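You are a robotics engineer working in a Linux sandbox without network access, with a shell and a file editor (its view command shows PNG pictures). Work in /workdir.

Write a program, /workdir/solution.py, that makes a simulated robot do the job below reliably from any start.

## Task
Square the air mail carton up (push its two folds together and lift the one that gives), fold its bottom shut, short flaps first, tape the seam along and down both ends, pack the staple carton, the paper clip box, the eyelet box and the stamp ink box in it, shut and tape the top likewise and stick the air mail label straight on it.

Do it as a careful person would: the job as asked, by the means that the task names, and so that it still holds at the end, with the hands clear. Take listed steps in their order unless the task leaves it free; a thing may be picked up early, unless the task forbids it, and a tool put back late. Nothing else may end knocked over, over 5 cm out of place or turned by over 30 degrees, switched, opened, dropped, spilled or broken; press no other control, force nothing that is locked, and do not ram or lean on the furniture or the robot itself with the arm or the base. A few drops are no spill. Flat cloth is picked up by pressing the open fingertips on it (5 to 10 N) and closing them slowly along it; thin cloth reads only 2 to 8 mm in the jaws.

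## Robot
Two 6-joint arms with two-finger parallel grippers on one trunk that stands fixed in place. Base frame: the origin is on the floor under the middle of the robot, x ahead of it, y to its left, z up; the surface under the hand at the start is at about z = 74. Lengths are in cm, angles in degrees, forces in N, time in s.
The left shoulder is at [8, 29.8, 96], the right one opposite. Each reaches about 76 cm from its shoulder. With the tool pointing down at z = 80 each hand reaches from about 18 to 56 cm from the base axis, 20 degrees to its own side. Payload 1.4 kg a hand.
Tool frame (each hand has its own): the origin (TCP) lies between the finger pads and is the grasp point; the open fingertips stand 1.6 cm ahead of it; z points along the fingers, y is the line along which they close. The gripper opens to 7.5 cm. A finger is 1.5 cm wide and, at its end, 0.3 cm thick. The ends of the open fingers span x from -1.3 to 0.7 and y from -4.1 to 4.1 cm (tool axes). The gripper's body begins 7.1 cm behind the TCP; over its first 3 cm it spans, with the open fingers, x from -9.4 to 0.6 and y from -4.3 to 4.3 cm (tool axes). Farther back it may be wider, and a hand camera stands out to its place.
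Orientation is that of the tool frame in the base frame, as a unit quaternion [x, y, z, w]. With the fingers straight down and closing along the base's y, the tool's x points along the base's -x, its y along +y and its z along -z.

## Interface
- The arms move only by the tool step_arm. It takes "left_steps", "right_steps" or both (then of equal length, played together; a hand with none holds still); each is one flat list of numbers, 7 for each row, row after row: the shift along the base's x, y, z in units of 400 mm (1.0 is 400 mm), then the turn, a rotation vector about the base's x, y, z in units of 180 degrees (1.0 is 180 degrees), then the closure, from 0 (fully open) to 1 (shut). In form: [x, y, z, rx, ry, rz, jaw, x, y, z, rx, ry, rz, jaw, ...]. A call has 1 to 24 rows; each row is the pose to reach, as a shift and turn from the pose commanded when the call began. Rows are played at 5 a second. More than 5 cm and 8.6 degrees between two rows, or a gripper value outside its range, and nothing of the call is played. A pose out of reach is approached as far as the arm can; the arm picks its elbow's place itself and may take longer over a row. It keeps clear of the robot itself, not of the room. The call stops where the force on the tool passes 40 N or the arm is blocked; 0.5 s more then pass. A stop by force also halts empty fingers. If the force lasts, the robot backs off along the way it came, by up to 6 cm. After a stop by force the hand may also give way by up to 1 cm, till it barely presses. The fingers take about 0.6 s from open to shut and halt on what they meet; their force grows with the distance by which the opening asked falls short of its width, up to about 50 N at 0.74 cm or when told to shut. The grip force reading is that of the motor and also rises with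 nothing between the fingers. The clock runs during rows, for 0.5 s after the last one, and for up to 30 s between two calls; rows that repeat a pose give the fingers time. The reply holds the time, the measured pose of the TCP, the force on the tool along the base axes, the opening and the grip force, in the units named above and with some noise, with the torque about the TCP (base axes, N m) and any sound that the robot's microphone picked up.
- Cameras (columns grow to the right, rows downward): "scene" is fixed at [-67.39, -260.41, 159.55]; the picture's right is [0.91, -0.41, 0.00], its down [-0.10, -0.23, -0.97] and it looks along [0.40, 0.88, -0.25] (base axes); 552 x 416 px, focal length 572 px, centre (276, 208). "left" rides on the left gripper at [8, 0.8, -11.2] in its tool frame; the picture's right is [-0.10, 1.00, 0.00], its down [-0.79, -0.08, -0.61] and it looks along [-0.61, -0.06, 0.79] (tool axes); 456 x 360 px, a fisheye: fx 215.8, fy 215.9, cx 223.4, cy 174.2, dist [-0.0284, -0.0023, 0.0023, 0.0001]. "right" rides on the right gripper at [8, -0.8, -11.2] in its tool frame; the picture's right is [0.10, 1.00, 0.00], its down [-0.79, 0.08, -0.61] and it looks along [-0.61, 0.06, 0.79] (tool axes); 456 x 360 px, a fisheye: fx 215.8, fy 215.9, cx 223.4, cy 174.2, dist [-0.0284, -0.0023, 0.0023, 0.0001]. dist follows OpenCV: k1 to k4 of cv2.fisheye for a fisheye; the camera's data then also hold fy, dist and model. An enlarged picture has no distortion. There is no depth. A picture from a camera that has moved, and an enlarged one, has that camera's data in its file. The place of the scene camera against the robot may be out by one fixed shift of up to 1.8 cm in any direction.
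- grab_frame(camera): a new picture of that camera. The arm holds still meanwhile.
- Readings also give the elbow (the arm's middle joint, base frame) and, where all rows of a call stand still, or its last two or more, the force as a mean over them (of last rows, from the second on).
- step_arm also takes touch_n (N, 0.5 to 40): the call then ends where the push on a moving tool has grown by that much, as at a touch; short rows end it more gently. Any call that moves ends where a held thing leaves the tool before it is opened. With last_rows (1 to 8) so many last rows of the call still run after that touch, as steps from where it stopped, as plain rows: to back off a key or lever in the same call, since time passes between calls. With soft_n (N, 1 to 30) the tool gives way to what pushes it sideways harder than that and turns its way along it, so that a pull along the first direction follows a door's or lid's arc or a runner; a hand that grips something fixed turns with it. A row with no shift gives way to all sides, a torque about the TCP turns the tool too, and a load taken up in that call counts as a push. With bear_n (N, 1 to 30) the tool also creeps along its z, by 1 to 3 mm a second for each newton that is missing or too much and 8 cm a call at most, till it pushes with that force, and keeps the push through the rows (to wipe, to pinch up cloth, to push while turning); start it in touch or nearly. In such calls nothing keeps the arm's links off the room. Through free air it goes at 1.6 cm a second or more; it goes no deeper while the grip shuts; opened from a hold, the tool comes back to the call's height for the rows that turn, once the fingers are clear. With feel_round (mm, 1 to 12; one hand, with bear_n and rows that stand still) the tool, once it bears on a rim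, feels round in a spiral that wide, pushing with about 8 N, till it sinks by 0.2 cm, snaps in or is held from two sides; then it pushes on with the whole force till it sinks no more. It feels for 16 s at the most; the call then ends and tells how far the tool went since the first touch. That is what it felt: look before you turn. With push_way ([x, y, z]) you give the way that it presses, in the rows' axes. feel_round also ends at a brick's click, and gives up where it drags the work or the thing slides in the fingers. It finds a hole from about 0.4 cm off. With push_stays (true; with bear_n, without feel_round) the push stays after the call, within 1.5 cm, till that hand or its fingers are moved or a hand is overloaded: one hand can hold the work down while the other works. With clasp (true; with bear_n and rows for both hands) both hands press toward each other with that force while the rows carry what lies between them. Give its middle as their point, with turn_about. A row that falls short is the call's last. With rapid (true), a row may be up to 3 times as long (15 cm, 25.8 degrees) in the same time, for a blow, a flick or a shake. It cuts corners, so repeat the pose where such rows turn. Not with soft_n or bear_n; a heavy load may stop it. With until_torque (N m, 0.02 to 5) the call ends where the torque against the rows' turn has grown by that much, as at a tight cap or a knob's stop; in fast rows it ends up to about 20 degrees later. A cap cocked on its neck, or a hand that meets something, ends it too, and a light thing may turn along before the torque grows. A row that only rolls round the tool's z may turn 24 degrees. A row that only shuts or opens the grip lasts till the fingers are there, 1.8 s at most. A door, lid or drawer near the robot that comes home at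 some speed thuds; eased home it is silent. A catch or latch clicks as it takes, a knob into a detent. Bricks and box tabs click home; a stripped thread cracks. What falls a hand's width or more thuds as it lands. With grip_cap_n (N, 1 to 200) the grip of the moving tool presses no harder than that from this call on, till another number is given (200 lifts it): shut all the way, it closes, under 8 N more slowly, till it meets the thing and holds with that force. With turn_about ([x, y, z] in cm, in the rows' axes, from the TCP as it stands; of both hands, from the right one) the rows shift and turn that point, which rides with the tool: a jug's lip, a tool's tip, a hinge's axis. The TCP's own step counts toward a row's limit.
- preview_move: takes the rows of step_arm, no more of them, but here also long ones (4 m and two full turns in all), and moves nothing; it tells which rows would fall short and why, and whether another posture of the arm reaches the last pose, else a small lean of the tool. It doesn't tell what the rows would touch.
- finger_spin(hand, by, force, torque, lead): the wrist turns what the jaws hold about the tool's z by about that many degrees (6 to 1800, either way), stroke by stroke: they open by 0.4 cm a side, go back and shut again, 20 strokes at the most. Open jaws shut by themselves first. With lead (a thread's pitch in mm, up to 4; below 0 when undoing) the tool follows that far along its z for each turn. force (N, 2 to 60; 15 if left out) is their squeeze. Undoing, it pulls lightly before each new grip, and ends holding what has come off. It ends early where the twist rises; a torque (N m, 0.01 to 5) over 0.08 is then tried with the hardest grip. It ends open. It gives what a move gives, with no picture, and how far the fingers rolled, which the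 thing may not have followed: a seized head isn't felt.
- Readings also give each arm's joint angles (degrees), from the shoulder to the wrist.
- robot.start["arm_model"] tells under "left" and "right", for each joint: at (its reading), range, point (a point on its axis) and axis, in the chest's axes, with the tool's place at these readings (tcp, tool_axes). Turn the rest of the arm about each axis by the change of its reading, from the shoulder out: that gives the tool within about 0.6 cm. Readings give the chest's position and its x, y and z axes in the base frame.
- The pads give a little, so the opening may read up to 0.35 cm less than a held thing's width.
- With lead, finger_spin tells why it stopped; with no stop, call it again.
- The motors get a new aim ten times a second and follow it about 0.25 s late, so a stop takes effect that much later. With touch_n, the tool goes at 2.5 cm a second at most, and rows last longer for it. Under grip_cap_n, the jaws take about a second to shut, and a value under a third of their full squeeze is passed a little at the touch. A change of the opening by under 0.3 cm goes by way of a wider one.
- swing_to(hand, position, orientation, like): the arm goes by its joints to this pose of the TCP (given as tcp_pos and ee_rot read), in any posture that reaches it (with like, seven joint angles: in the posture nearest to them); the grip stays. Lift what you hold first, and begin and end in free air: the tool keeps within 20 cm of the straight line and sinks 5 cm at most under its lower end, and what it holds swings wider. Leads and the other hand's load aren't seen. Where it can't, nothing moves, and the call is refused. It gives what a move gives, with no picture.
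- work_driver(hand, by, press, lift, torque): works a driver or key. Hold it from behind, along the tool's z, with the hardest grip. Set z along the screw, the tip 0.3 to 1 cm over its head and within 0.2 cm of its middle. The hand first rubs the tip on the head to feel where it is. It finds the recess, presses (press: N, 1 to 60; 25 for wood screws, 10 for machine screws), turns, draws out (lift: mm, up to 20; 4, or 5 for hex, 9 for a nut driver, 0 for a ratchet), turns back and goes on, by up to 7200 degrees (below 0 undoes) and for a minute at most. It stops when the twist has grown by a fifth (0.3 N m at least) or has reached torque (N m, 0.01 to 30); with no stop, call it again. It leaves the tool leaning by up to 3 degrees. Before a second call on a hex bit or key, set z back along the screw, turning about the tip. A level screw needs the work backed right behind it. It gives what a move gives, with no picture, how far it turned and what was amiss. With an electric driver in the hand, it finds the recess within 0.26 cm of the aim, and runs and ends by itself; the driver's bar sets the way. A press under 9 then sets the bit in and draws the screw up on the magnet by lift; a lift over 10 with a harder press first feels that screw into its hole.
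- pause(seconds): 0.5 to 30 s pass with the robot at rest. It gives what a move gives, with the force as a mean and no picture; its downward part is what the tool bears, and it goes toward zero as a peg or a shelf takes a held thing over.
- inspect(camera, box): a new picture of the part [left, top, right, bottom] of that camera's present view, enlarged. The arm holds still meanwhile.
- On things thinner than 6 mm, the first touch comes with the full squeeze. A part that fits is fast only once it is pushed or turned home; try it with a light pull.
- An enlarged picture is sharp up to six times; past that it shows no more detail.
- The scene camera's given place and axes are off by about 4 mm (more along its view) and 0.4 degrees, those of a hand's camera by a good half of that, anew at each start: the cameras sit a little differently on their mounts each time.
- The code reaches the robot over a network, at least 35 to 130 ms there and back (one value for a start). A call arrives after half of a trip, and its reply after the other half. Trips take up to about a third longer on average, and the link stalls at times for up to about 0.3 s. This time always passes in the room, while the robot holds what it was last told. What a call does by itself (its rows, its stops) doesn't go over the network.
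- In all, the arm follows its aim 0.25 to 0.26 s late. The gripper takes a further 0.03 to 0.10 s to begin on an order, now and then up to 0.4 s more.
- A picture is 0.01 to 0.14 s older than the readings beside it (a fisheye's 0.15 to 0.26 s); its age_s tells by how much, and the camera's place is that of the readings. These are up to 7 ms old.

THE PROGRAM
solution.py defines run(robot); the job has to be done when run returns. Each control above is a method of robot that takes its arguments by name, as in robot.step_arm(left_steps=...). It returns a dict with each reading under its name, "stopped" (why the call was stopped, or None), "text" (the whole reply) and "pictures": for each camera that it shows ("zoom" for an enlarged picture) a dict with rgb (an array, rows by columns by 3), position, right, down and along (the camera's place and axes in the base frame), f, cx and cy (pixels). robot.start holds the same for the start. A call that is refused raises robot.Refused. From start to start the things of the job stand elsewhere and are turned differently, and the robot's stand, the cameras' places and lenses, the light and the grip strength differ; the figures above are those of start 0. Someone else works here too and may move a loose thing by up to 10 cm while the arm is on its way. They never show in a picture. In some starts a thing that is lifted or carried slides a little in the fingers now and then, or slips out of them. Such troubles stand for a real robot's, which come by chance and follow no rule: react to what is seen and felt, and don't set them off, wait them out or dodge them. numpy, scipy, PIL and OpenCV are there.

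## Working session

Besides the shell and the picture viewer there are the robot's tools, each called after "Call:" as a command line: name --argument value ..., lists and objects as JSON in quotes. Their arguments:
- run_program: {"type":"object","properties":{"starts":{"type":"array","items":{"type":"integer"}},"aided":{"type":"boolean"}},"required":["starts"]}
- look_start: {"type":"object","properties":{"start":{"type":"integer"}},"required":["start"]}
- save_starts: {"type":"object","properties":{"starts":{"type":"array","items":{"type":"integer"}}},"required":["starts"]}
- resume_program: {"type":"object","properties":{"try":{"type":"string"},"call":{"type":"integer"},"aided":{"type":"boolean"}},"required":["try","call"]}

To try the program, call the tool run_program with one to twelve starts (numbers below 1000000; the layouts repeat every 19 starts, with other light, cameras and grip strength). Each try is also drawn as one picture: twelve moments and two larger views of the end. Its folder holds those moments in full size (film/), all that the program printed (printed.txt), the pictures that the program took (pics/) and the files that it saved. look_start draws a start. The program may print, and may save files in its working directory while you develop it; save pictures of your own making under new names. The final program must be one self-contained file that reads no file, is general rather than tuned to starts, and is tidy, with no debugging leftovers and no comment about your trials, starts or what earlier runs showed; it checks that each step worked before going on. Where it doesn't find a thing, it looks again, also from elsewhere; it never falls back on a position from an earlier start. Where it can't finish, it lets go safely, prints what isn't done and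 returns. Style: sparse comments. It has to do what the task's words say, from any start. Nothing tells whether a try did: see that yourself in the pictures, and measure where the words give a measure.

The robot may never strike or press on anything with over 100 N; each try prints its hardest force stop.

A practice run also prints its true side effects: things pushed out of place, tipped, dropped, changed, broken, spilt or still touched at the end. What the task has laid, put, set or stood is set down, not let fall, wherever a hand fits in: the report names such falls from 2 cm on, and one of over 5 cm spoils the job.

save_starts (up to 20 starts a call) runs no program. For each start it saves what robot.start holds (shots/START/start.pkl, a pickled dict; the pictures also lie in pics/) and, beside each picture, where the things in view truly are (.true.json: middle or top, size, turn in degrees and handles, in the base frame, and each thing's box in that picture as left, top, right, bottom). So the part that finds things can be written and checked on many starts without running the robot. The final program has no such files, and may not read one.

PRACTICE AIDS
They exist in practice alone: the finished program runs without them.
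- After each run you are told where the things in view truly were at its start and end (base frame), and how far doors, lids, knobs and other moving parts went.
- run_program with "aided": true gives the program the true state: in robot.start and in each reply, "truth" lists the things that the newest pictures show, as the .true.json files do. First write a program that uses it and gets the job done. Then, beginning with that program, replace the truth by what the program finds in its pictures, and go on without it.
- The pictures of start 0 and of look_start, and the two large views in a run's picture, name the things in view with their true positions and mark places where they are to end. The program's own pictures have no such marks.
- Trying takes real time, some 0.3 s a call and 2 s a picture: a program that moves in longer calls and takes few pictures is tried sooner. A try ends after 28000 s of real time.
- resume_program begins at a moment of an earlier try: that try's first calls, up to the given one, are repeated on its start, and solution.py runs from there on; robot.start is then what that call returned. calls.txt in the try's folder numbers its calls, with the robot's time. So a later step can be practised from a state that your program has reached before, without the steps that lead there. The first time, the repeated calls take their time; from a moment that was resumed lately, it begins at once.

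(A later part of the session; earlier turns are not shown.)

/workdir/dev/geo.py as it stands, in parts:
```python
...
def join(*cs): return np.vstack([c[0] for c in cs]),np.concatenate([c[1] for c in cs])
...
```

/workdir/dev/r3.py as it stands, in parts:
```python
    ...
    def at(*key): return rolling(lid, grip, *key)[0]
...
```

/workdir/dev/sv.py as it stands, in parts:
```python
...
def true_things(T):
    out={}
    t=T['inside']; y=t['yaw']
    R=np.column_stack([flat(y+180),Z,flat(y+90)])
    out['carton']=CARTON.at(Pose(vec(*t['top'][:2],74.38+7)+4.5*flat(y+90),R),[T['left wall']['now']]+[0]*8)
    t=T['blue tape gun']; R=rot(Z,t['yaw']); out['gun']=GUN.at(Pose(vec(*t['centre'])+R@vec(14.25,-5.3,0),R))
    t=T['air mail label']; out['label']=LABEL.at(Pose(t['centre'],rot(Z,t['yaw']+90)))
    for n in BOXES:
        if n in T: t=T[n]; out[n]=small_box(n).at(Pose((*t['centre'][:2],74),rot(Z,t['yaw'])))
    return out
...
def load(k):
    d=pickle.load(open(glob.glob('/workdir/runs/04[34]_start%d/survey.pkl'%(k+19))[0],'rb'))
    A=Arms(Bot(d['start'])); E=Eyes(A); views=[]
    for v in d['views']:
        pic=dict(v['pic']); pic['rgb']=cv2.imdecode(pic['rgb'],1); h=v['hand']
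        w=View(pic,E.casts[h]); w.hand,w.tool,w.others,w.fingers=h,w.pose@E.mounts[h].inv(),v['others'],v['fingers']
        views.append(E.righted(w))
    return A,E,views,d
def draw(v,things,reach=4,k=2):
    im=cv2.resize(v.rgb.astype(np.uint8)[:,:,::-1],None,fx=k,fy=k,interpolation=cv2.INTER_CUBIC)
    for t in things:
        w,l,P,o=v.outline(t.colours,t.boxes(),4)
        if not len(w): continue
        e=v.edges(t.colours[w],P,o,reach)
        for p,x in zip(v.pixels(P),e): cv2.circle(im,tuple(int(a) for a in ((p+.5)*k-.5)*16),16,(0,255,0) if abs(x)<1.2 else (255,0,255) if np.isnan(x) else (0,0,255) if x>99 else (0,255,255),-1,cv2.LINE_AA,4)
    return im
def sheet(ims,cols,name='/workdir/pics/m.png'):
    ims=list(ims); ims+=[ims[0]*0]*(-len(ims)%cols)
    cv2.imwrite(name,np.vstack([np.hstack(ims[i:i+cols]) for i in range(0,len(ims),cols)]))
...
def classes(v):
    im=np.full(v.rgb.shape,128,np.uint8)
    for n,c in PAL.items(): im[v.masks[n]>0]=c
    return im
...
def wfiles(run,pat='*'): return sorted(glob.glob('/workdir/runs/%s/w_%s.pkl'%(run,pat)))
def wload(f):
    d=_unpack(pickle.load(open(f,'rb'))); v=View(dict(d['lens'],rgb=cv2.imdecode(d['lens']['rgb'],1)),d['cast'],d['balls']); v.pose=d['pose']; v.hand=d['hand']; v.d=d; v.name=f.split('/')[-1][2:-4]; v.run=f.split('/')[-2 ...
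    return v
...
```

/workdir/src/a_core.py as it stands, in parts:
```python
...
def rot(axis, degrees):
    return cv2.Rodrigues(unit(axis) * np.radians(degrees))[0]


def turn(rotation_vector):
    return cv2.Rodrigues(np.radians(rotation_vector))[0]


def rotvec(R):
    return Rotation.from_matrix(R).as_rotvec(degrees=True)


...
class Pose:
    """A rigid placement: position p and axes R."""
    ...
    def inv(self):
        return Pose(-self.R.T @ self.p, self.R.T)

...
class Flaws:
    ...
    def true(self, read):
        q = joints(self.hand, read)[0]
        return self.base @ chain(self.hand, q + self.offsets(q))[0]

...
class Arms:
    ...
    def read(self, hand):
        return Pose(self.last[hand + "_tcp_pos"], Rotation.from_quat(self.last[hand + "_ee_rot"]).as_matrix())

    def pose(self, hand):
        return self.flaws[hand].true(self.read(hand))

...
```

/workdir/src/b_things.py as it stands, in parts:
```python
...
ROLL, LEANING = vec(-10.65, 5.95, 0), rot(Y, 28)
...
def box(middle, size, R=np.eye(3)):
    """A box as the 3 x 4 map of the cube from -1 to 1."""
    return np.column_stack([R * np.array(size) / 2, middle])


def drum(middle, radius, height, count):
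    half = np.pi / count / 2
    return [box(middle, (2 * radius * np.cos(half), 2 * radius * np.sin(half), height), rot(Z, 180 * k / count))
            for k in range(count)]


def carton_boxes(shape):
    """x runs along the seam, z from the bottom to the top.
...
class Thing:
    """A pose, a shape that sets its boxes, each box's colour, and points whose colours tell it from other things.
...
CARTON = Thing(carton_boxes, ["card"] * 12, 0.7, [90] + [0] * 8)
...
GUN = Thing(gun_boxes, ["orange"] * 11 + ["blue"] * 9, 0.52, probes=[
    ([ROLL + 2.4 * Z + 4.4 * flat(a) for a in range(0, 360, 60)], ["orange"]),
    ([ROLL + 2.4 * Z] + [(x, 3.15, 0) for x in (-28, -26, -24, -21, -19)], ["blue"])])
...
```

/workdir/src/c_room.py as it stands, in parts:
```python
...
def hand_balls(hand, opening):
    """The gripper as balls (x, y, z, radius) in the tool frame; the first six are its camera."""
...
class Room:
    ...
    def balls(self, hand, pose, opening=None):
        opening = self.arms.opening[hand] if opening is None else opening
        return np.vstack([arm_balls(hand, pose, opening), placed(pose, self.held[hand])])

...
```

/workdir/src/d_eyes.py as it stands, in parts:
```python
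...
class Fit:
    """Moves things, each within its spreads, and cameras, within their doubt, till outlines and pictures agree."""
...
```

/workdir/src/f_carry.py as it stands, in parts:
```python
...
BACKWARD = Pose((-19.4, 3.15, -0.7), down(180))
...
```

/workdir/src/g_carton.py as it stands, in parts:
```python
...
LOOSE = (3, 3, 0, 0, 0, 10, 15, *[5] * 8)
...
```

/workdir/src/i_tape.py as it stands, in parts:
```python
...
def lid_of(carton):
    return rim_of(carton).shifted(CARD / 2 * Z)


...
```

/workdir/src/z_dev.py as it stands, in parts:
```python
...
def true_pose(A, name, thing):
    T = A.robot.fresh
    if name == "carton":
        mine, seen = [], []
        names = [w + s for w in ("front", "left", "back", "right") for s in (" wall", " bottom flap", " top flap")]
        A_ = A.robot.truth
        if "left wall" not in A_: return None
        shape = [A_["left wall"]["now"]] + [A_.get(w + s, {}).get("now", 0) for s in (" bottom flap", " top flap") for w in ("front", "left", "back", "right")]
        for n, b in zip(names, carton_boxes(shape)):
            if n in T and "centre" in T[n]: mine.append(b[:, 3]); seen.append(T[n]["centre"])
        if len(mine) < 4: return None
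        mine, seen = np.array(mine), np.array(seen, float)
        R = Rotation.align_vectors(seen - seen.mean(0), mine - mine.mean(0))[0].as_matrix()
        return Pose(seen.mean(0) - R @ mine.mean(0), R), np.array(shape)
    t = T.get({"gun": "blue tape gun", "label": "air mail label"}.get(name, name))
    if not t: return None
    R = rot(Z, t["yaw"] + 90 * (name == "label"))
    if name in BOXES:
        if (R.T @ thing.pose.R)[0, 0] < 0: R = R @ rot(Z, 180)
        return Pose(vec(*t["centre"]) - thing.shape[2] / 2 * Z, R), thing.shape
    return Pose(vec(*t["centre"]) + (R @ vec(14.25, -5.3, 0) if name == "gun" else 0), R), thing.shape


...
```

View /workdir/pics/m.png

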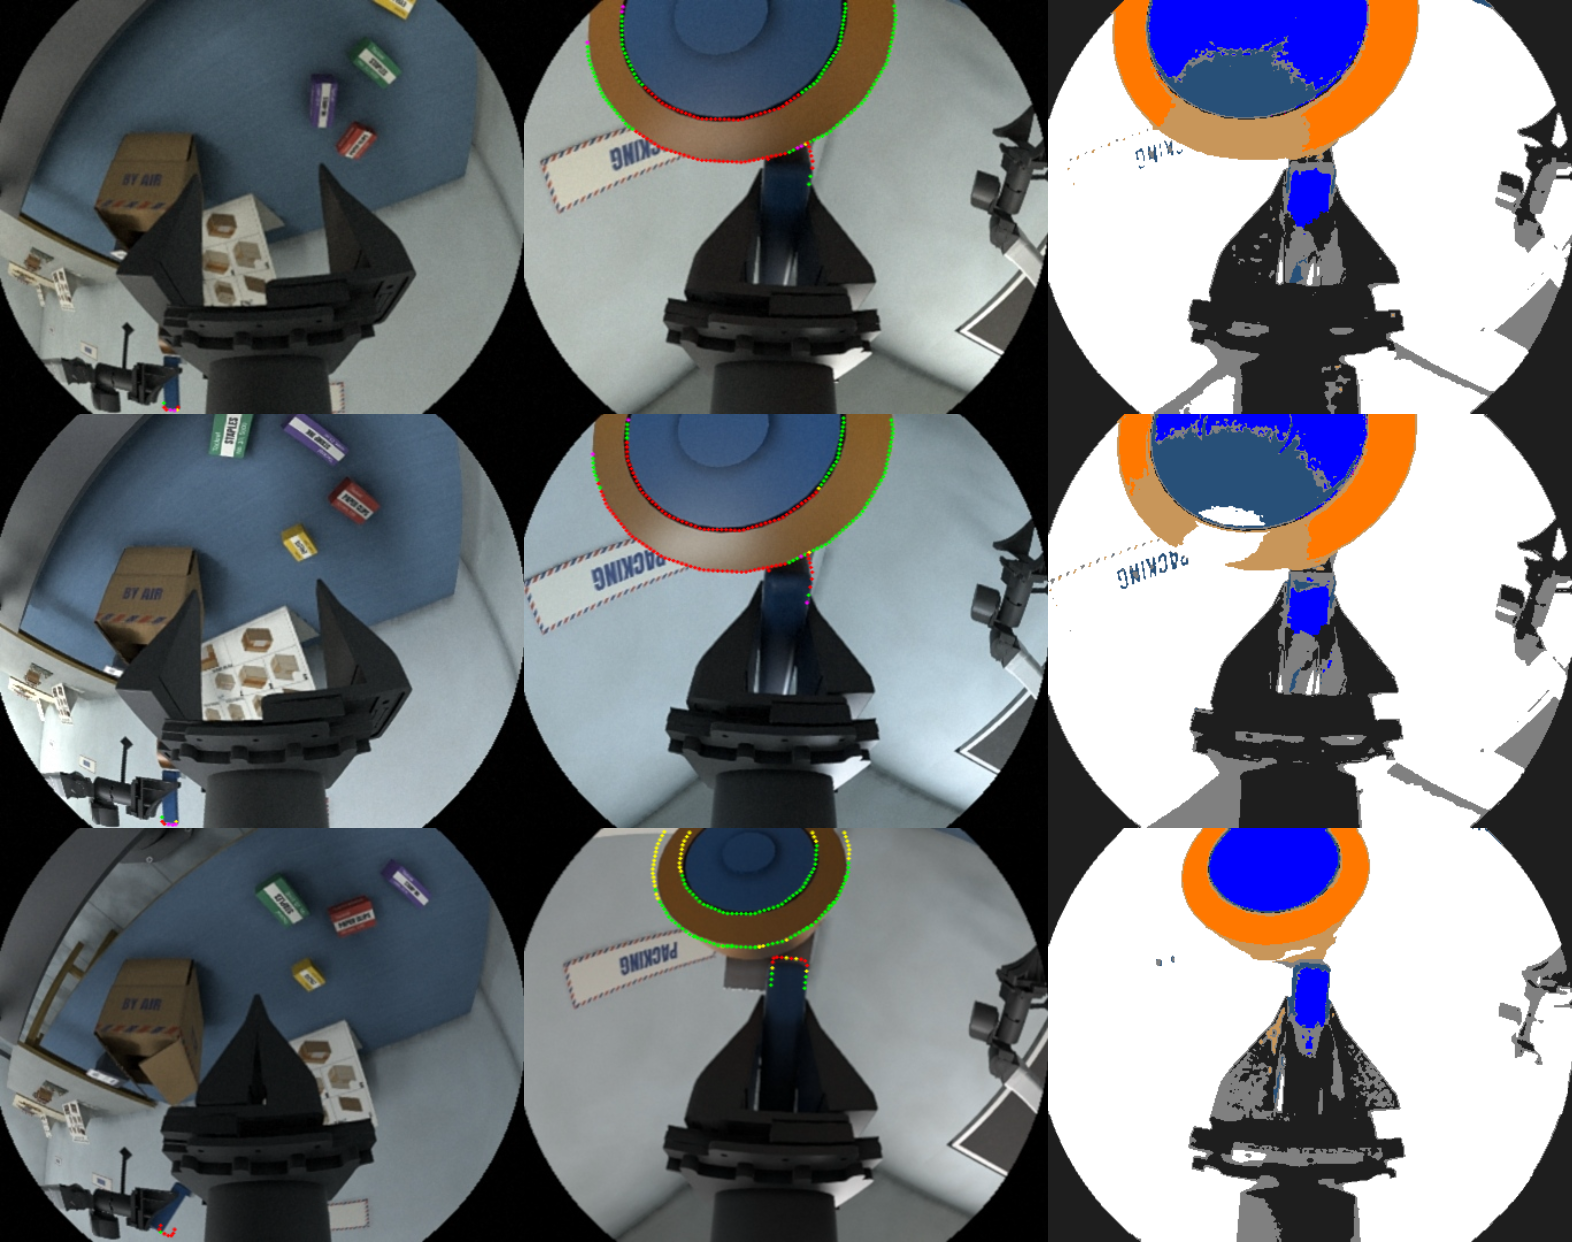

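```bash
cd /workdir && cat > /tmp/t2.py <<'E'
exec(open('/workdir/dev/sv.py').read())
ims=[]
for run,k in (('048_start64',0),('048_start70',1),('048_start59',0)):
    F=wfiles(run,'*roll_strip_l'); print([f[-22:] for f in F])
    V=[wload(f) for f in F[2*k:2*k+2]]
    ims+=[draw(v,[GUN.at(v.d['hands']['right']@BACKWARD.inv())],k=1) for v in V]
    ims+=[classes(V[1])]
sheet([cv2.resize(i,None,fx=1.1,fy=1.1) for i in ims],3)
E
python3 /tmp/t2.py
```

```text
['w_162_roll_strip_l.pkl', 'w_171_roll_strip_l.pkl', 'w_357_roll_strip_l.pkl', 'w_363_roll_strip_l.pkl']
['w_152_roll_strip_l.pkl', 'w_158_roll_strip_l.pkl', 'w_345_roll_strip_l.pkl', 'w_351_roll_strip_l.pkl']
['w_168_roll_strip_l.pkl', 'w_174_roll_strip_l.pkl', 'w_250_roll_strip_l.pkl', 'w_256_roll_strip_l.pkl', 'w_455_roll_strip_l.pkl', 'w_461_roll_strip_l.pkl']
```

View /workdir/pics/m.png

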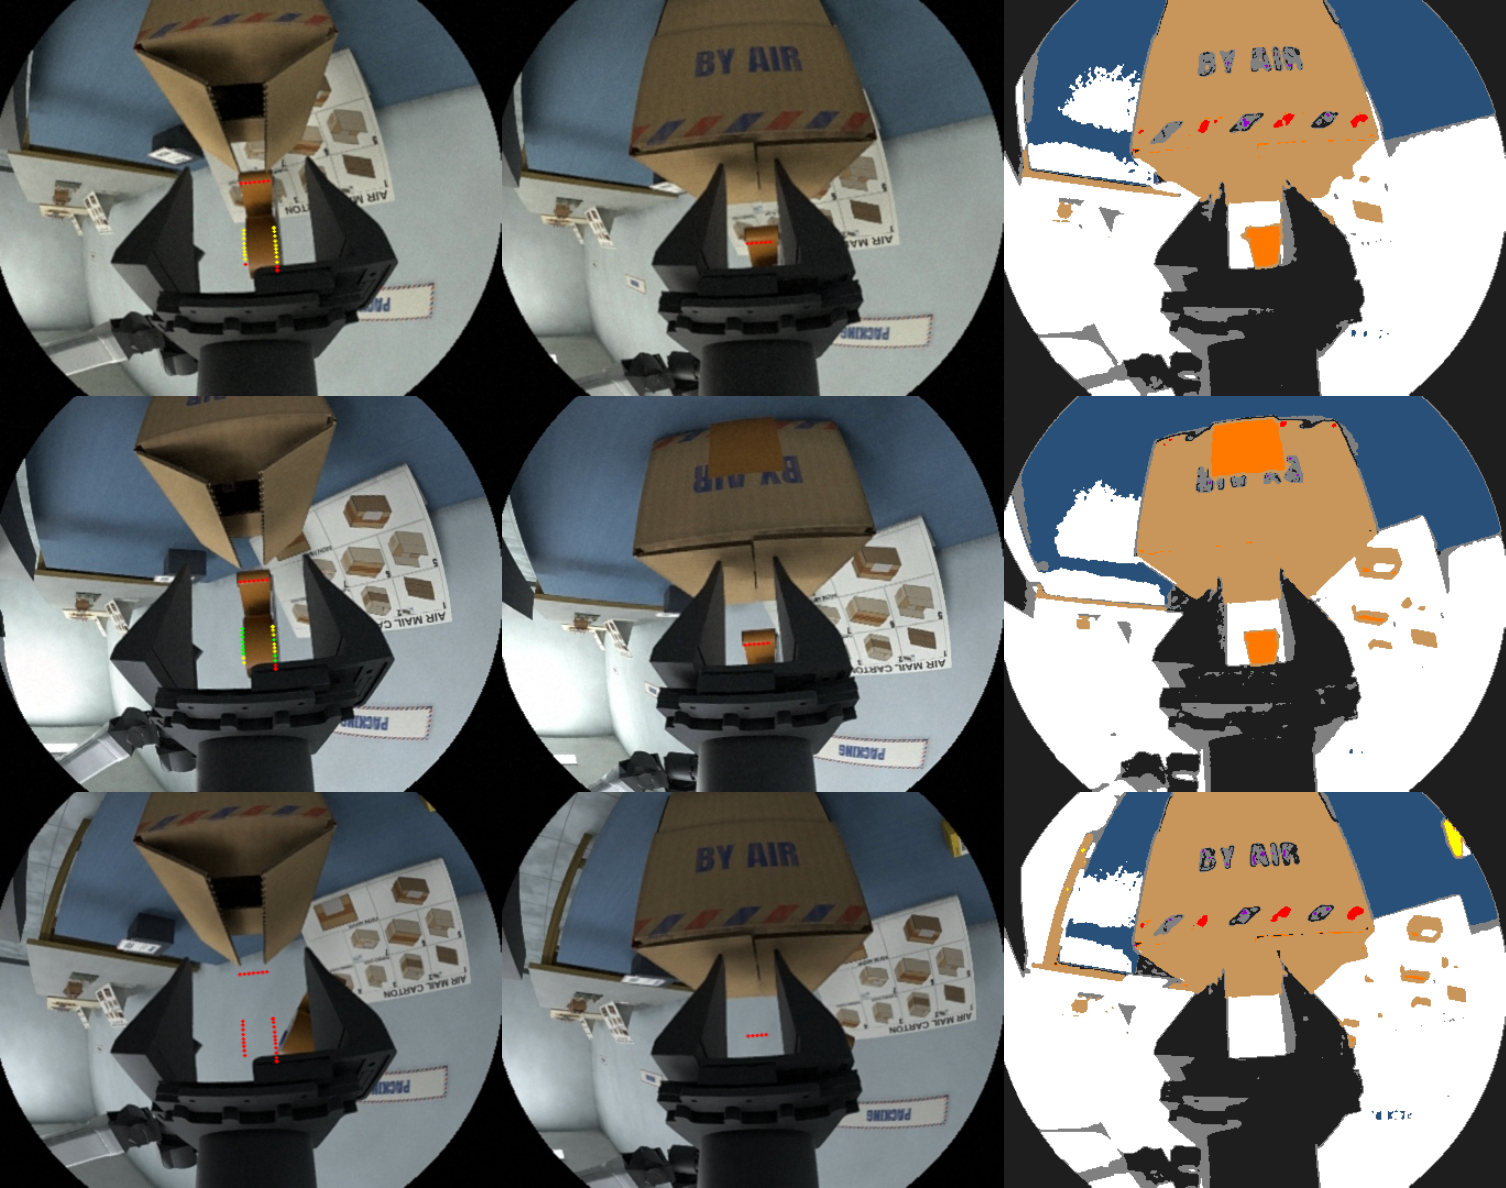

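```bash
cd /workdir && cat > /tmp/t3.py <<'E'
exec(open('/workdir/dev/sv.py').read())
from scipy.optimize import least_squares
def true_gun(t, G0):
    def G(x): return Pose(G0.p + x[:3], turn(x[3:]) @ G0.R)
    def res(x):
        g = G(x)
        return np.r_[g @ (-14.25, 5.3, 0) - t["centre"], g @ (-23.68, 3.66, 0) - t["handles"][0], .17 * (np.degrees(np.arccos(g.R[2, 2])) - t.get("tilt", 0)), .01 * x[3:]]
    return G(least_squares(res, np.zeros(6)).x)
def true_c(T):
    names = [w + s for w in ("front", "left", "back", "right") for s in (" wall", " bottom flap", " top flap")]
    if "left wall" not in T: return None
    shape = [T["left wall"]["now"]] + [T.get(w + s, {}).get("now", 0) for s in (" bottom flap", " top flap") for w in ("front", "left", "back", "right")]
    m=[(b[:,3],T[n]['centre']) for n,b in zip(names,carton_boxes(shape)) if n in T and 'centre' in T[n]]
    if len(m)<4: return None
    mine,seen=map(np.array,zip(*m)); R=Rotation.align_vectors(seen - seen.mean(0), mine - mine.mean(0))[0].as_matrix()
    return CARTON.at(Pose(seen.mean(0) - R @ mine.mean(0), R), shape)
cases=[]
for d in sorted(glob.glob('/workdir/runs/048_start*')):
    run=d.split('/')[-1]; R=wfiles(run,'*seat_in_hand_r'); L=wfiles(run,'*roll_strip_l')
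    for r in R:
        l=[f for f in L if f.split('/')[-1]>r.split('/')[-1]][0]
        cases.append((run[-2:],wload(l),wload(r)))
def trial(r,colour,show=False):
    E=[];ims=[]
    for name,l,rv in cases:
        hand=l.d['hands']['right']; G0=hand@BACKWARD.inv()
        l.balls=l.balls[:len(hand_balls('left',7.5))-6]
        shape=np.array(drum(ROLL,r,4.8,10)+drum((0,0,0),1.3,4.8,4)+[box((-4.15, 4.6, 0), (13.6, 0.1, 4.8), rot(Z, -57))])
        boxes=Thing(lambda _:shape,[colour]*15).at(BACKWARD.inv()).boxes()
        T=Thing(lambda _:boxes,[colour]*15,0.5)
        fits=[Fit([T.at(hand@Pose(R=rot(Y,a)))],[(1,1,1,8,8,8)],[l,rv],(30,20,14,9,6,4,3)) for a in (0,20,-20,40)]
        f=max(fits,key=lambda f:f.count*f.share); G=f.thing.pose@BACKWARD.inv()
        c=l.d['things']['carton']; c=Fit([c],[LOOSE],[l]).thing; tc=true_c({**rv.d['truth'],**l.d['truth']}); t=l.d['truth'].get('blue tape gun') or rv.d['truth']['blue tape gun']
        if tc is None: continue
        seen=lid_of(c).inv()@G; true=lid_of(tc).inv()@true_gun(t,G0); nom=lid_of(c).inv()@G0
        E.append(np.r_[seen.p-true.p,nom.p-true.p])
        if show: print(name,'%.2f/%d'%(f.share,f.count),fits.index(f),seen.p-true.p,nom.p-true.p,rotvec(hand.R.T@f.thing.pose.R).round(0))
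        if len(ims)<6 and name in('59','70'): ims+=[draw(v,[f.thing],k=1) for v in (l,rv)]
    E=np.array(E); print(r,colour,'mean',E[1:].mean(0),'sd',E[1:].std(0))
    if show: sheet(ims[:2]+ims[-2:],2)
trial(5.45,'card',True)
for r,c in ((5.33,'card'),(5.55,'card'),(5.45,'orange')): trial(r,c)
E
python3 /tmp/t3.py
```

```text
59 0.84/145 0 [0.55 0.78 0.47] [-0.82 11.58 -2.1 ] [ -4. -29.   4.]
59 0.83/182 1 [0.1  1.15 0.64] [-0.88  0.5   0.4 ] [-4.  3.  4.]
59 0.82/169 2 [-0.63 -0.62  0.17] [-0.86  0.23  0.03] [ 4. -2. -0.]
62 0.81/175 1 [0.23 1.19 0.64] [-0.45  0.53  0.71] [-3.  3.  3.]
64 0.82/181 1 [0.34 1.15 0.58] [-0.24  0.5   0.6 ] [-3.  3.  2.]
64 0.79/164 2 [ 0.1  -0.67  0.34] [-0.17 -0.06  0.47] [ 6. -1.  0.]
65 0.83/186 0 [0.6  0.55 0.82] [-0.43  0.11  0.33] [-2.  3.  4.]
65 0.85/184 2 [-0.29 -0.4   0.35] [-0.54  0.23  0.2 ] [ 5. -0.  0.]
67 0.80/173 0 [ 0.   -0.18  0.46] [-0.54  0.19  0.24] [ 5. -0.  2.]
67 0.84/177 1 [0.12 0.83 0.4 ] [-0.64 -0.02 -0.1 ] [-3.  3.  3.]
68 0.82/182 2 [ 0.05 -0.62  0.62] [-0.31 -0.03  0.77] [ 6. -1.  1.]
68 0.81/175 2 [-0.09 -0.76  0.42] [-0.33 -0.32  0.72] [ 6. -0.  0.]
69 0.84/181 1 [0.23 0.9  0.56] [-0.18  0.37  0.58] [-3.  3.  2.]
70 0.81/177 2 [ 0.28 -0.22  0.52] [-0.07  0.38  0.77] [ 6. -0.  1.]
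70 0.85/181 1 [0.73 0.79 0.53] [-0.01  0.09  0.46] [-4.  2.  3.]
71 0.83/191 3 [0.13 1.   0.7 ] [-0.51  0.35  0.36] [-2.  4.  3.]
71 0.84/184 1 [0.56 0.91 0.58] [-0.25  0.03  0.11] [-4.  3.  4.]
72 0.81/150 2 [-0.26 -0.12  0.26] [-0.2   0.43  0.58] [ 6.  1. -1.]
72 0.80/175 2 [ 0.09 -0.45  0.34] [-0.32  0.41  0.47] [ 6. -1.  1.]
74 0.83/183 1 [0.5  0.76 0.65] [-0.06 -0.16  0.7 ] [-3.  3.  3.]
74 0.83/186 3 [-0.12  1.08  0.36] [-0.58 -0.61  0.3 ] [-4.  4.  2.]
74 0.84/192 3 [0.19 0.96 0.45] [-0.51 -0.92  0.27] [-4.  5.  3.]
5.45 card mean [ 0.14  0.35  0.49 -0.38  0.11  0.43] sd [0.31 0.72 0.16 0.24 0.37 0.24]
5.33 card mean [ 0.31  0.64  0.57 -0.38  0.11  0.43] sd [0.25 0.63 0.12 0.24 0.37 0.24]
5.55 card mean [ 0.12  0.35  0.49 -0.38  0.11  0.43] sd [0.27 0.71 0.15 0.24 0.37 0.24]
5.45 orange mean [-0.14  0.21  0.33 -0.38  0.11  0.43] sd [0.32 0.44 0.15 0.24 0.37 0.24]
```

View /workdir/pics/m.png

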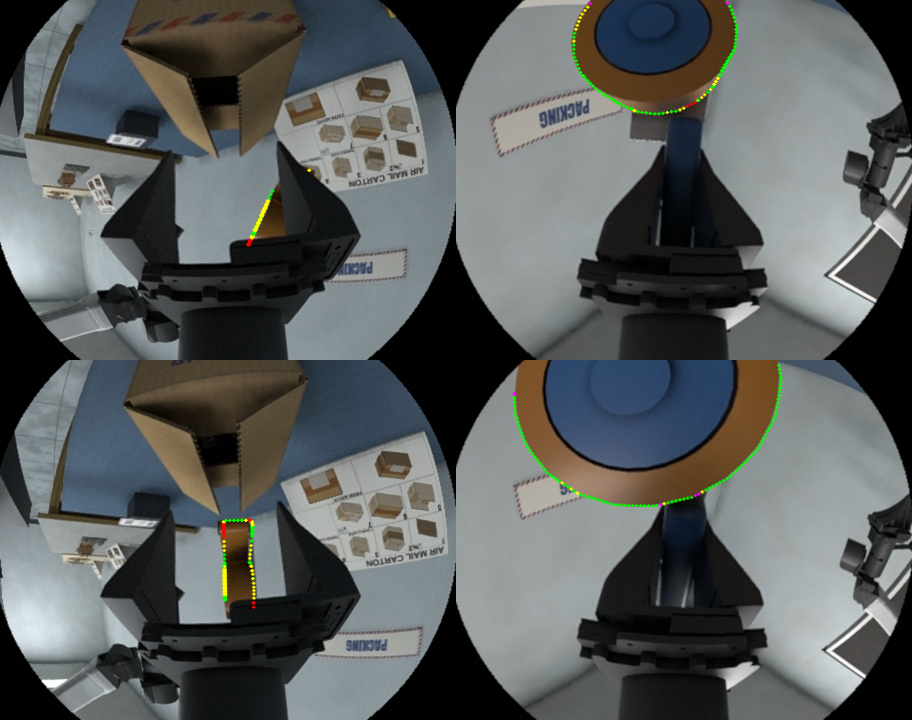

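```bash
cd /workdir && python3 - <<'E'
s=open('/tmp/t3.py').read(); s=s[:s.index('def trial')]
s+='''
def trial(r,colour,both,show=False):
    E=[];ims=[]
    for name,l,rv in cases:
        hand=l.d['hands']['right']; G0=hand@BACKWARD.inv()
        l.balls=l.balls[:len(hand_balls('left',7.5))-6]
        base=Thing(lambda _:drum(ROLL,r,4.8,10),[colour]*10)
        def seat(s): return Pose((s[0],s[3],s[1]),rot(Y,s[2]))@BACKWARD.inv()
        T=Thing(lambda s:base.at(seat(s)).boxes(),[colour]*10,0.5)
        fits=[Fit([T.at(hand,(0,0,a,0))],[(0,)*6+(1.5,0.5,12,.2)],[l,rv] if both else [rv],(30,20,14,9,6,4,3)) for a in (0,-20,20,-40)]
        f=max(fits,key=lambda f:f.share); G=hand@seat(f.thing.shape)
        c=l.d['things']['carton']; c=Fit([c],[LOOSE],[l]).thing; tc=true_c({**rv.d['truth'],**l.d['truth']}); t=l.d['truth'].get('blue tape gun') or rv.d['truth']['blue tape gun']
        if tc is None: continue
        seen=lid_of(c).inv()@G; true=lid_of(tc).inv()@true_gun(t,G0); nom=lid_of(c).inv()@G0
        E.append(np.r_[seen.p-true.p,nom.p-true.p])
        if show: print(name,'%.2f/%d'%(f.share,f.count),fits.index(f),seen.p-true.p,nom.p-true.p,f.thing.shape)
    E=np.array(E); print(r,colour,both,'mean',E[1:].mean(0),'sd',E[1:].std(0),E[0,:3])
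trial(5.5,'card',False,True)
for r,c,b in ((5.33,'card',0),(5.6,'card',0),(5.5,'card',1)): trial(r,c,b)
'''
open('/tmp/t3.py','w').write(s)
E
python3 /tmp/t3.py
```

```text
59 0.87/74 2 [-0.49  0.08  0.29] [-0.82 11.58 -2.1 ] [ -0.18   1.33 -31.11   0.1 ]
59 0.95/77 0 [-0.77  0.38  0.34] [-0.88  0.5   0.4 ] [ 0.05 -0.01 -0.39  0.12]
59 0.96/80 3 [-0.73 -0.45  0.23] [-0.86  0.23  0.03] [-0.21 -0.38 -3.13  0.11]
62 0.95/75 0 [-0.41  0.23  0.39] [-0.45  0.53  0.71] [ 0.31  0.03 -0.79  0.07]
64 0.96/82 1 [-0.19  0.11  0.43] [-0.24  0.5   0.6 ] [ 0.16 -0.25 -1.87  0.06]
64 0.92/77 0 [-0.1   0.02  0.37] [-0.17 -0.06  0.47] [ 0.1  -0.08 -0.02  0.08]
65 0.95/82 0 [-0.34 -0.19  0.48] [-0.43  0.11  0.33] [-0.17  0.09 -0.6   0.07]
65 0.97/83 1 [-0.46 -0.21  0.35] [-0.54  0.23  0.2 ] [-0.16 -0.09 -1.59  0.06]
67 0.97/77 3 [-0.46 -0.03  0.33] [-0.54  0.19  0.24] [-0.11 -0.34 -1.64  0.07]
67 0.96/80 3 [-0.55 -0.49  0.15] [-0.64 -0.02 -0.1 ] [-0.27 -0.31 -2.32  0.06]
68 0.96/79 3 [-0.27 -0.69  0.52] [-0.31 -0.03  0.77] [ 0.24 -0.41 -3.17  0.05]
68 0.95/76 3 [-0.29 -0.7   0.43] [-0.33 -0.32  0.72] [ 0.28 -0.36 -2.15  0.07]
69 0.96/80 0 [-0.13 -0.19  0.48] [-0.18  0.37  0.58] [ 0.08  0.01 -1.62  0.05]
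70 0.95/77 3 [ 0.01 -0.37  0.44] [-0.07  0.38  0.77] [ 0.31 -0.41 -3.41  0.11]
70 0.95/77 3 [ 0.05 -0.55  0.28] [-0.01  0.09  0.46] [ 0.16 -0.33 -2.87  0.08]
71 0.95/78 3 [-0.48 -0.53  0.45] [-0.51  0.35  0.36] [-0.1  -0.34 -3.6   0.02]
71 0.95/80 3 [-0.21 -0.72  0.3 ] [-0.25  0.03  0.11] [-0.2  -0.34 -3.25  0.03]
72 0.94/80 2 [-0.16  0.23  0.4 ] [-0.2   0.43  0.58] [ 0.18  0.16 -0.14  0.05]
72 0.92/76 2 [-0.28  0.26  0.27] [-0.32  0.41  0.47] [0.2  0.19 0.11 0.05]
74 0.96/77 1 [-0.08 -0.    0.45] [-0.06 -0.16  0.7 ] [ 0.25 -0.22 -0.2   0.  ]
74 0.96/80 2 [-0.55  0.81  0.34] [-0.58 -0.61  0.3 ] [0.02 0.04 4.31 0.06]
74 0.96/81 2 [-0.46  0.87  0.32] [-0.51 -0.92  0.27] [0.01 0.   5.28 0.06]
5.5 card False mean [-0.33 -0.11  0.37 -0.38  0.11  0.43] sd [0.22 0.45 0.09 0.24 0.37 0.24] [-0.49  0.08  0.29]
5.33 card 0 mean [-0.3   0.49  0.4  -0.38  0.11  0.43] sd [0.22 0.39 0.09 0.24 0.37 0.24] [-0.46  0.49  0.31]
5.6 card 0 mean [-0.34 -0.4   0.35 -0.38  0.11  0.43] sd [0.22 0.38 0.09 0.24 0.37 0.24] [-0.51 -0.37  0.39]
5.5 card 1 mean [-0.31 -0.37  0.36 -0.38  0.11  0.43] sd [0.22 0.42 0.1  0.24 0.37 0.24] [-0.48 -0.1   0.41]
```

```bash
cd /workdir && cat > /tmp/t4.py <<'E'
import glob,pickle,collections
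for d in sorted(glob.glob('/workdir/runs/048_start*')):
    seq=collections.defaultdict(list)
    for f in sorted(glob.glob(d+'/w_*.pkl')):
        T=pickle.load(open(f,'rb'))['truth']
        for n in ('front top flap','back top flap','left top flap','right top flap'):
            if n in T and T[n]['now']<30:
                v=round(T[n]['now'],1)
                if not seq[n] or abs(seq[n][-1][1]-v)>.35: seq[n].append((f.split('/')[-1][2:5]+f.split('/')[-1][5:12],v))
    print(d[-2:],'; '.join(n[0]+': '+' '.join('%s=%s'%(a,b) for a,b in s[1:]) for n,s in seq.items() if len(s)>1)[:330])
E
python3 /tmp/t4.py; grep -E "fold_long|hold_down" runs/048_start69/log.txt | head -9 | cut -c1-190
```

```text
59 l: 329_spy_se=1.4 366_put_in=0.3; f: 129_fold_l=0.4 136_check_=1.9 174_roll_s=0.1 208_check_=1.2 256_roll_s=-0.6 297_herd_l=0.0; b: 129_fold_l=1.5 204_lay_gu=0.5 233_take_g=1.0 288_lay_gu=1.4 413_check_=0.6; r: 329_spy_se=1.5 366_put_in=-1.3
60 b: 142_fold_l=1.7 164_take_g=1.2
62 f: 133_check_=1.9 166_roll_s=0.3 219_spy_se=-0.7 335_herd_l=2.5 362_herd_l=3.2 391_check_=2.0; l: 077_slide_=0.4 229_spy_se=1.4 269_put_in=-0.3; b: 126_fold_l=1.4 191_lay_gu=0.9 229_spy_se=1.8 322_check_=0.3 332_check_=1.9 347_herd_l=-1.0 359_check_=1.9 374_herd_l=-0.9 391_check_=1.7 409_herd_l=-1.1 426_check_=-0.4; r: 229_spy_s
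64 b: 128_fold_l=1.6 150_take_g=3.4 171_roll_s=4.7 195_lay_gu=4.3 236_spy_se=2.7 321_check_=0.9; l: 236_spy_se=1.5 274_put_in=-0.7; f: 135_check_=1.5 171_roll_s=-0.2; r: 236_spy_se=0.6 274_put_in=-1.4
65 f: 150_roll_s=-0.4 176_spy_se=0.1; l: 213_spy_se=1.4 251_put_in=-0.1; b: 104_fold_l=1.6 126_take_g=1.1 298_check_=0.4; r: 213_spy_se=1.2 251_put_in=-1.5
67 b: 132_fold_l=1.8 154_take_g=0.9 198_lay_gu=0.5 238_spy_se=1.3 322_check_=0.2; l: 238_spy_se=1.5 276_put_in=0.6; f: 139_check_=1.8 157_spy_se=0.3; r: 238_spy_se=0.8 276_put_in=-1.5
68 b: 132_fold_l=1.4 194_lay_gu=1.0 324_check_=0.1; r: 232_spy_se=1.2 268_put_in=-1.5 315_herd_l=5.3; l: 232_spy_se=1.4 268_put_in=-0.7 315_herd_l=1.4; f: 287_put_in=-0.6
69 b: 124_fold_s=0.4 132_fold_l=1.6 154_take_g=5.1 172_roll_s=7.3 194_lay_gu=6.1 207_herd_l=5.0 231_spy_se=4.0; f: 151_herd_r=-2.5 172_roll_s=-3.4 197_check_=-3.0 337_check_=-2.6; l: 231_spy_se=1.4 269_put_in=-0.7 316_check_=0.9 329_herd_l=1.5 337_check_=1.1 348_herd_l=1.5 357_check_=1.1 368_herd_l=1.5 384_check_=1.1; r: 231_spy_se
70 b: 118_fold_l=1.5 140_take_g=1.1 180_lay_gu=0.3 217_spy_se=0.8; l: 217_spy_se=1.4 264_put_in=0.9; r: 217_spy_se=0.6 264_put_in=-1.4; f: 118_fold_l=0.4 207_spy_se=-1.0
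71 f: 135_check_=0.6 168_roll_s=-0.1 220_spy_se=-0.5; b: 063_slide_=0.6 128_fold_l=1.6 150_take_g=4.1 230_spy_se=2.8 338_check_=1.6; l: 071_slide_=0.4 230_spy_se=1.2 291_put_in=0.2; r: 230_spy_se=0.9 291_put_in=-1.4
72 b: 132_fold_l=1.5 196_lay_gu=0.4 233_spy_se=1.3 326_check_=0.1; l: 233_spy_se=1.1 280_put_in=-0.2; f: 173_roll_s=1.1 223_spy_se=0.4; r: 233_spy_se=1.4 280_put_in=-1.4
74 f: 139_fold_s=1.0 148_fold_l=0.1 155_check_=1.2 188_roll_s=-1.1 212_check_=-0.6 237_spy_se=-1.1 381_check_=25.7; b: 091_slide_=0.6 148_fold_l=1.6 170_take_g=4.0 188_roll_s=5.9 210_lay_gu=4.8 247_spy_se=3.2 371_check_=1.3 381_check_=24.4; l: 247_spy_se=1.0 285_put_in=-0.0 330_check_=1.1 343_herd_l=1.5 351_check_=1.0 362_herd_l=1.
[131] ~fold_long:16 | l (29.4 0.4 101.3) e(-0.2 0.1 -0.1) F(0 0 1) w0.0 | r (50.7 4.9 103.3) e(0.0 -0.2 0.2) F(-3 -2 -2) w0.0  lb=91 lw=90 rb=92
[134] fold_long:19 | l (29.1 0.4 94.6) e(-0.1 0.1 -0.2) F(1 1 1) w0.0 | r (50.9 5.1 97.6) e(0.6 0.2 0.9) F(3 1 2) w0.0  lb=90 lw=90 rb=92
[135] fold_long:19 | l (36.7 0.8 91.7) e(-0.0 0.6 0.2) F(-4 2 9) w0.0 | r (44.4 4.1 92.2) e(1.6 -0.8 2.1) r(1 -4 -3) F(2 -4 13) w0.0  bb=86 bt=15 fb=85 lb=90 lw=87 rb=91
[137] fold_long:23 | l (34.1 0.2 99.2) e(0.0 0.0 -0.2) F(0 0 -0) w0.0 | r (45.3 4.9 100.5) e(0.0 -0.0 -0.3) F(-2 -2 -2) w0.0  bb=51 bt=5 fb=50 lb=90 lw=87 rb=91
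[168] hold_down:1 | l (36.9 5.4 96.4) e(0.0 0.2 -0.0) F(0 -0 1) w7.5  bb=51 bt=5 fb=49 lb=90 lw=88 rb=91
[169] hold_down:3 | l (36.0 6.2 92.9) e(-0.9 0.9 -0.9) r(2 3 0) F(-1 1 10) w7.5  bb=75 bt=5 fb=76 lb=90 lw=87 rb=91
[170] hold_down:3 | l (35.9 6.2 91.9) e(-0.9 0.9 -0.9) r(2 3 0) F(-2 2 16) w5.0  bb=90 bt=6 fb=90 lb=90 lw=87 rb=91
[171] hold_down:3 | l (35.8 5.9 91.8) e(-1.0 0.7 -0.1) F(-5 4 19) w3.2  bb=90 bt=7 fb=90 lb=90 lw=87 rb=91
```

```bash
cd /workdir && for d in runs/048_start*; do grep -E "^\[[0-9]+\] (fold_short:13|fold_long:19)" $d/log.txt | sed -E 's/\| ([lr]) \([^)]*\) e/\1/g; s/ r\([-0-9 ]*\) F/ F/g; s/ w0.0//g; s/ (lw|bb|fb|lb|rb)=(8[7-9]|9[0-3])//g; s/fold_//; s/:1[39]//' | sed "s/^/${d: -2}/" | grep -vE "^(60|65|67|71|72)" ; done | cut -c1-125
```

```text
59[122] short l(-0.0 0.2 0.1) F(1 -3 2) r(0.0 -0.4 -0.2) F(2 3 2)  lb=148 rb=154
59[131] long l(-0.0 0.1 -0.1) F(1 0 1) r(0.6 0.4 0.7) F(1 1 1)  rb=94
59[132] long l(-0.6 0.6 0.2) F(-4 2 8) r(1.6 -0.8 2.0) F(1 -4 14)  bt=8 fb=86 rb=94
59[409] short l(0.4 -0.2 0.3) F(1 -4 3) r(0.0 -0.2 0.2) F(0 3 2)  lt=144 rt=147
59[418] long l(-0.1 0.1 -0.1) F(-0 0 2) r(0.3 0.4 1.6) F(0 -1 3)  lt=87 rt=91
59[419] long l(-0.7 0.2 0.0) F(-4 1 9) r(2.3 -1.3 1.8) F(3 -5 12)  bt=90 ft=90 lt=90 rt=91
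62[119] short l(-0.1 0.4 -0.1) F(2 -3 2) r(0.2 -0.4 -0.1) F(1 4 1)  lb=151 rb=153
62[128] long l(0.0 -0.0 -0.2) F(1 0 0) r(0.5 0.4 0.9) F(3 2 3)  rb=94
62[129] long l(-0.7 0.4 0.2) F(-3 4 10) r(1.6 -0.8 2.0) F(1 -4 15)  bt=10
62[318] short l(0.4 -0.4 0.3) F(0 -3 3) r(1.6 1.9 1.5) F(1 6 7)  lt=144 rt=120
62[327] long l(0.0 -0.0 -0.1) F(1 0 1) r(0.5 0.3 1.3) F(1 -0 2)  lt=87 rt=72
62[328] long l(-2.3 -0.9 6.1) F(-11 5 28) r(4.3 -1.9 6.9) F(-6 -9 29)  lt=87 rt=72
62[355] long l(-0.0 0.2 -0.2) F(-0 0 2) r(0.2 0.3 1.5) F(2 1 2)  ft=4 lt=87 rt=72
62[356] long l(0.0 0.0 0.0) F(1 -1 3) r(0.0 0.0 0.0) F(1 -2 3)  lt=87 rt=72
62[386] long l(0.1 0.2 -1.1) F(-0 -0 1) r(-1.2 1.3 0.2) F(-2 -0 3)  lt=87 rt=72
62[387] long l(0.3 -0.8 5.7) F(-13 7 30) r(4.9 -3.7 2.4) F(-1 -17 25)  lt=87 rt=72
62[421] long l(0.2 0.1 -0.9) F(-0 0 1) r(-1.2 1.3 0.0) F(-1 -1 3)  lt=70 rt=72
62[422] long l(0.4 -0.7 5.7) F(-13 8 29) r(4.7 -3.9 2.2) F(-1 -18 31)  lt=71 rt=72
64[121] short l(0.1 0.1 0.2) F(1 -3 2) r(0.2 -0.2 0.4) F(1 3 2)  lb=148 rb=148
64[130] long l(-0.0 -0.1 0.0) F(-0 0 0) r(0.6 0.2 0.8) F(2 1 1) 
64[131] long l(-0.5 0.4 0.1) F(-4 2 8) r(1.7 -0.9 2.1) F(2 -3 14)  bt=12 fb=86
64[317] short l(0.3 -0.2 0.3) F(-0 -2 3) r(0.2 -0.2 0.2) F(0 3 2)  lt=144 rt=149
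64[326] long l(0.0 0.0 0.0) F(1 -0 1) r(0.3 0.3 1.3) F(0 0 2)  lt=87 rt=92
64[327] long l(-0.7 0.3 -0.1) F(-4 0 10) r(2.1 -1.2 2.0) F(2 -5 14)  bt=90 ft=90 lt=91 rt=92
68[125] short l(0.0 0.2 0.1) F(0 -2 2) r(-0.1 -0.3 -0.3) F(2 3 1)  lb=150 rb=152
68[134] long l(-0.1 0.0 -0.1) F(0 0 2) r(0.5 0.0 1.1) F(3 0 1) 
68[135] long l(-0.7 0.5 0.3) F(-5 2 10) r(1.7 -1.0 2.2) F(1 -5 14)  bt=8
68[320] short l(-0.1 0.1 -0.1) F(-2 -2 2) r(0.0 -0.4 -0.1) F(-0 2 2)  lt=151 rt=151
68[329] long l(-0.2 0.1 -0.1) F(0 0 1) r(0.4 0.1 1.5) F(-0 -2 1)  lt=92 rt=92
68[330] long l(-0.5 0.2 0.2) F(-5 1 8) r(2.3 -1.6 2.0) F(2 -6 14)  bt=90 ft=90 lt=92 rt=92
69[125] short l(0.1 0.1 0.2) F(0 -3 1) r(0.2 -0.3 0.1) F(1 4 1)  lb=148 rb=150
69[134] long l(-0.1 0.1 -0.2) F(1 1 1) r(0.6 0.2 0.9) F(3 1 2) 
69[135] long l(-0.0 0.6 0.2) F(-4 2 9) r(1.6 -0.8 2.1) F(2 -4 13)  bb=86 bt=15 fb=85
69[312] short l(0.3 5.1 5.0) F(-10 16 33) r(3.9 -5.4 7.5) F(-6 -14 35) 
69[334] short l(0.0 0.0 0.0) F(1 1 -0) r(0.0 0.0 0.0) F(1 -2 2) 
69[353] short l(5.0 5.3 7.6) F(-6 14 31) r(-0.6 -4.7 4.9) F(-9 -16 30) 
69[380] short l(4.9 5.4 7.4) F(-6 15 30) r(-0.5 -4.7 4.9) F(-8 -16 29) 
70[111] short l(0.2 0.2 0.1) F(1 -3 2) r(0.0 -0.2 0.0) F(1 3 1)  lb=150 rb=150
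70[120] long l(-0.0 0.0 -0.0) F(0 1 1) r(0.4 0.3 0.8) F(3 2 2) 
70[121] long l(-0.5 0.5 0.3) F(-5 4 9) r(1.6 -0.7 2.0) F(2 -4 13)  bt=9 fb=86
70[305] short l(0.6 -0.4 0.3) F(-0 -4 2) r(-0.1 -0.2 -0.0) F(0 2 1)  lt=142 rt=148
70[314] long l(-0.1 0.0 -0.3) F(0 1 1) r(0.3 0.2 1.1) F(0 -1 2)  lt=86 rt=91
70[315] long l(-0.7 0.4 0.2) F(-6 4 10) r(1.5 -0.8 1.8) F(-2 -7 17)  bt=88 ft=90 lt=90 rt=91
74[141] short l(0.2 0.2 0.2) F(-0 -1 2) r(0.1 -0.2 0.1) F(1 3 2)  lb=149 rb=151
74[150] long l(-0.1 -0.1 -0.1) F(0 0 0) r(0.7 0.4 0.6) F(4 1 0) 
74[151] long l(-0.4 0.3 0.2) F(-4 1 7) r(1.5 -0.7 1.9) F(1 -3 12)  bt=13 fb=86
74[326] short l(0.5 5.2 4.9) F(-8 15 30) r(2.7 -5.2 7.3) F(-7 -16 36) 
74[348] short l(0.0 0.0 0.0) F(3 2 0) r(0.0 0.0 0.0) F(2 -1 1) 
74[367] short l(0.0 -0.5 0.6) F(0 -2 2) r(-0.2 0.3 -0.1) F(-0 2 2)  lt=139 rt=147
74[376] long l(-0.2 -0.7 0.4) F(-1 2 1) r(0.5 1.0 1.6) F(-0 -1 2)  lt=85 rt=91
74[377] long l(0.2 -0.6 3.7) F(-13 9 22) r(4.0 -0.8 7.4) F(-1 -6 26)  bt=45 ft=47 lt=88 rt=91
74[414] long l(-0.2 -0.6 0.4) F(-0 1 2) r(0.1 1.0 0.7) F(0 1 2)  bt=24 ft=26 lt=86 rt=91
74[415] long l(-0.7 -0.3 0.1) F(-1 -1 3) r(2.5 -1.3 2.3) F(5 -6 11)  bt=90 ft=87 lt=90 rt=91
```

```bash
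cd /workdir && grep -h "INSIDE" runs/048_start*/log.txt | grep True | sed -E "s/INSIDE //; s/ True//; s/[(),']//g" | awk '{k=$1; n=NF; s[k]=s[k] sprintf(" (%s %s %s|%d %d)",$(n-6),$(n-5),$(n-4),$(n-3),$(n-2))} END{for(k in s) print k, s[k]}'; ls dev | tr '\n' ' '; grep -h "put_in:1[89]\|put_in:20" runs/048_start70/log.txt | cut -c1-110
```

```text
eyelet  (-5.9 -3.6 1.6|90 0) (-4.5 -4.2 3.0|-91 90) (-5.3 -3.3 1.6|94 0) (-6.2 -3.4 1.6|-89 0) (-6.0 -3.7 1.6|-88 0) (-6.0 -3.5 1.6|-86 0) (-6.5 -4.8 1.6|-87 0) (-6.1 -3.6 1.6|92 0) (-6.2 -3.0 1.6|93 0) (-5.8 -3.7 1.6|-89 0) (-5.7 -3.4 1.6|90 0)
paper  (-6.1 1.5 1.4|-93 0) (-6.2 1.6 1.4|-92 0) (-5.7 1.8 1.4|89 0) (-6.4 1.7 1.4|-91 0) (-6.2 1.5 1.4|-92 0) (-6.2 1.6 1.4|88 0) (-6.3 1.7 1.4|-93 0) (-5.7 1.9 1.4|-92 0) (-6.6 2.3 1.4|-91 0) (-6.2 1.7 1.4|87 0) (-6.0 1.8 1.4|89 0)
staple  (1.9 -2.9 1.6|88 4) (1.9 -2.9 1.6|-93 4) (2.3 -2.7 1.6|-92 4) (1.7 -2.6 1.6|88 4) (2.2 -2.9 1.6|-92 4) (2.1 -2.8 1.6|87 4) (1.8 -2.9 1.6|86 4) (2.3 -3.0 1.6|87 4) (1.7 -2.4 1.6|88 4) (2.2 -2.9 1.6|-92 4) (2.1 -2.6 1.6|87 4)
stamp  (2.1 1.5 1.8|-88 4) (2.6 1.8 1.9|90 4) (2.7 1.8 1.8|-90 4) (1.9 1.8 1.8|90 4) (2.3 1.7 1.8|-92 4) (2.1 1.8 1.8|95 4) (2.3 1.6 1.9|92 2) (2.7 1.5 3.1|92 17) (2.2 2.1 1.8|90 4) (2.3 1.6 1.8|90 4) (2.3 2.0 1.8|-90 4)
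bench1.py cal1.py cal2.pkl cal2.py cal3.py cal4.py cal5.py cal6.py cal7.py calib_load.py clasp2.py clasp_search.py colours.py colours2.py colours3.py colours4.py dry.py e1.py e10.py e11.py e12.py e13.py e14.py e15.py e16.py e17.py e18.py e19.py e2.py e20.py e21.py e22.py e3.py e30.py e4.py e5.py e6.py e7.py e8.py e9.py fake.py geo.py gun2.py gun_geo.py gun_search.py kin.py layouts.py lib1.py lib2.py ov.py ov2.py pack2.py pack3.py pack_search.py r1.py r2.py r3.py snap_38 snap_42 spin_search.py survey_design.py sv sv.py tables.py tape2.py tape_search.py turns.py [230] put_in:19 | l (44.8 2.1 81.5) e(0.1 -0.0 0.1) F(1 -1 -1) w4.5  bb=90 fb=90 lb=90 lw=87 rb=90
[231] put_in:20 | l (45.4 2.1 76.5) e(0.1 0.0 0.1) F(0 0 -0) w4.5  bb=90 fb=90 lb=90 lw=87 rb=90
[259] put_in:19 | l (41.1 -4.1 81.9) e(0.4 -0.4 1.1) F(-2 1 1) w4.9  bb=90 fb=90 lb=90 rb=90
[260] put_in:20 | l (40.6 -3.9 76.2) e(0.2 -0.1 0.4) F(1 -1 1) w4.9  bb=90 fb=90 lb=90 rb=90
[278] put_in:19 | l (44.8 -4.7 81.9) e(0.3 -0.4 0.7) F(0 -0 1) w4.0  bb=90 fb=90 lb=90 rb=90
[279] put_in:20 | l (45.7 -4.8 77.0) e(0.5 -0.5 0.8) F(1 -0 1) w4.0  bb=90 fb=90 lb=90 rb=90
[295] put_in:19 | l (40.6 0.1 81.8) e(0.1 -0.1 0.4) F(1 -1 0) w3.3  bb=90 fb=90 lb=90 rb=90
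[296] put_in:20 | l (40.2 0.2 78.3) e(0.1 0.0 2.0) F(-2 2 7) w3.3  bb=90 fb=90 lb=90 lw=87 rb=90
```

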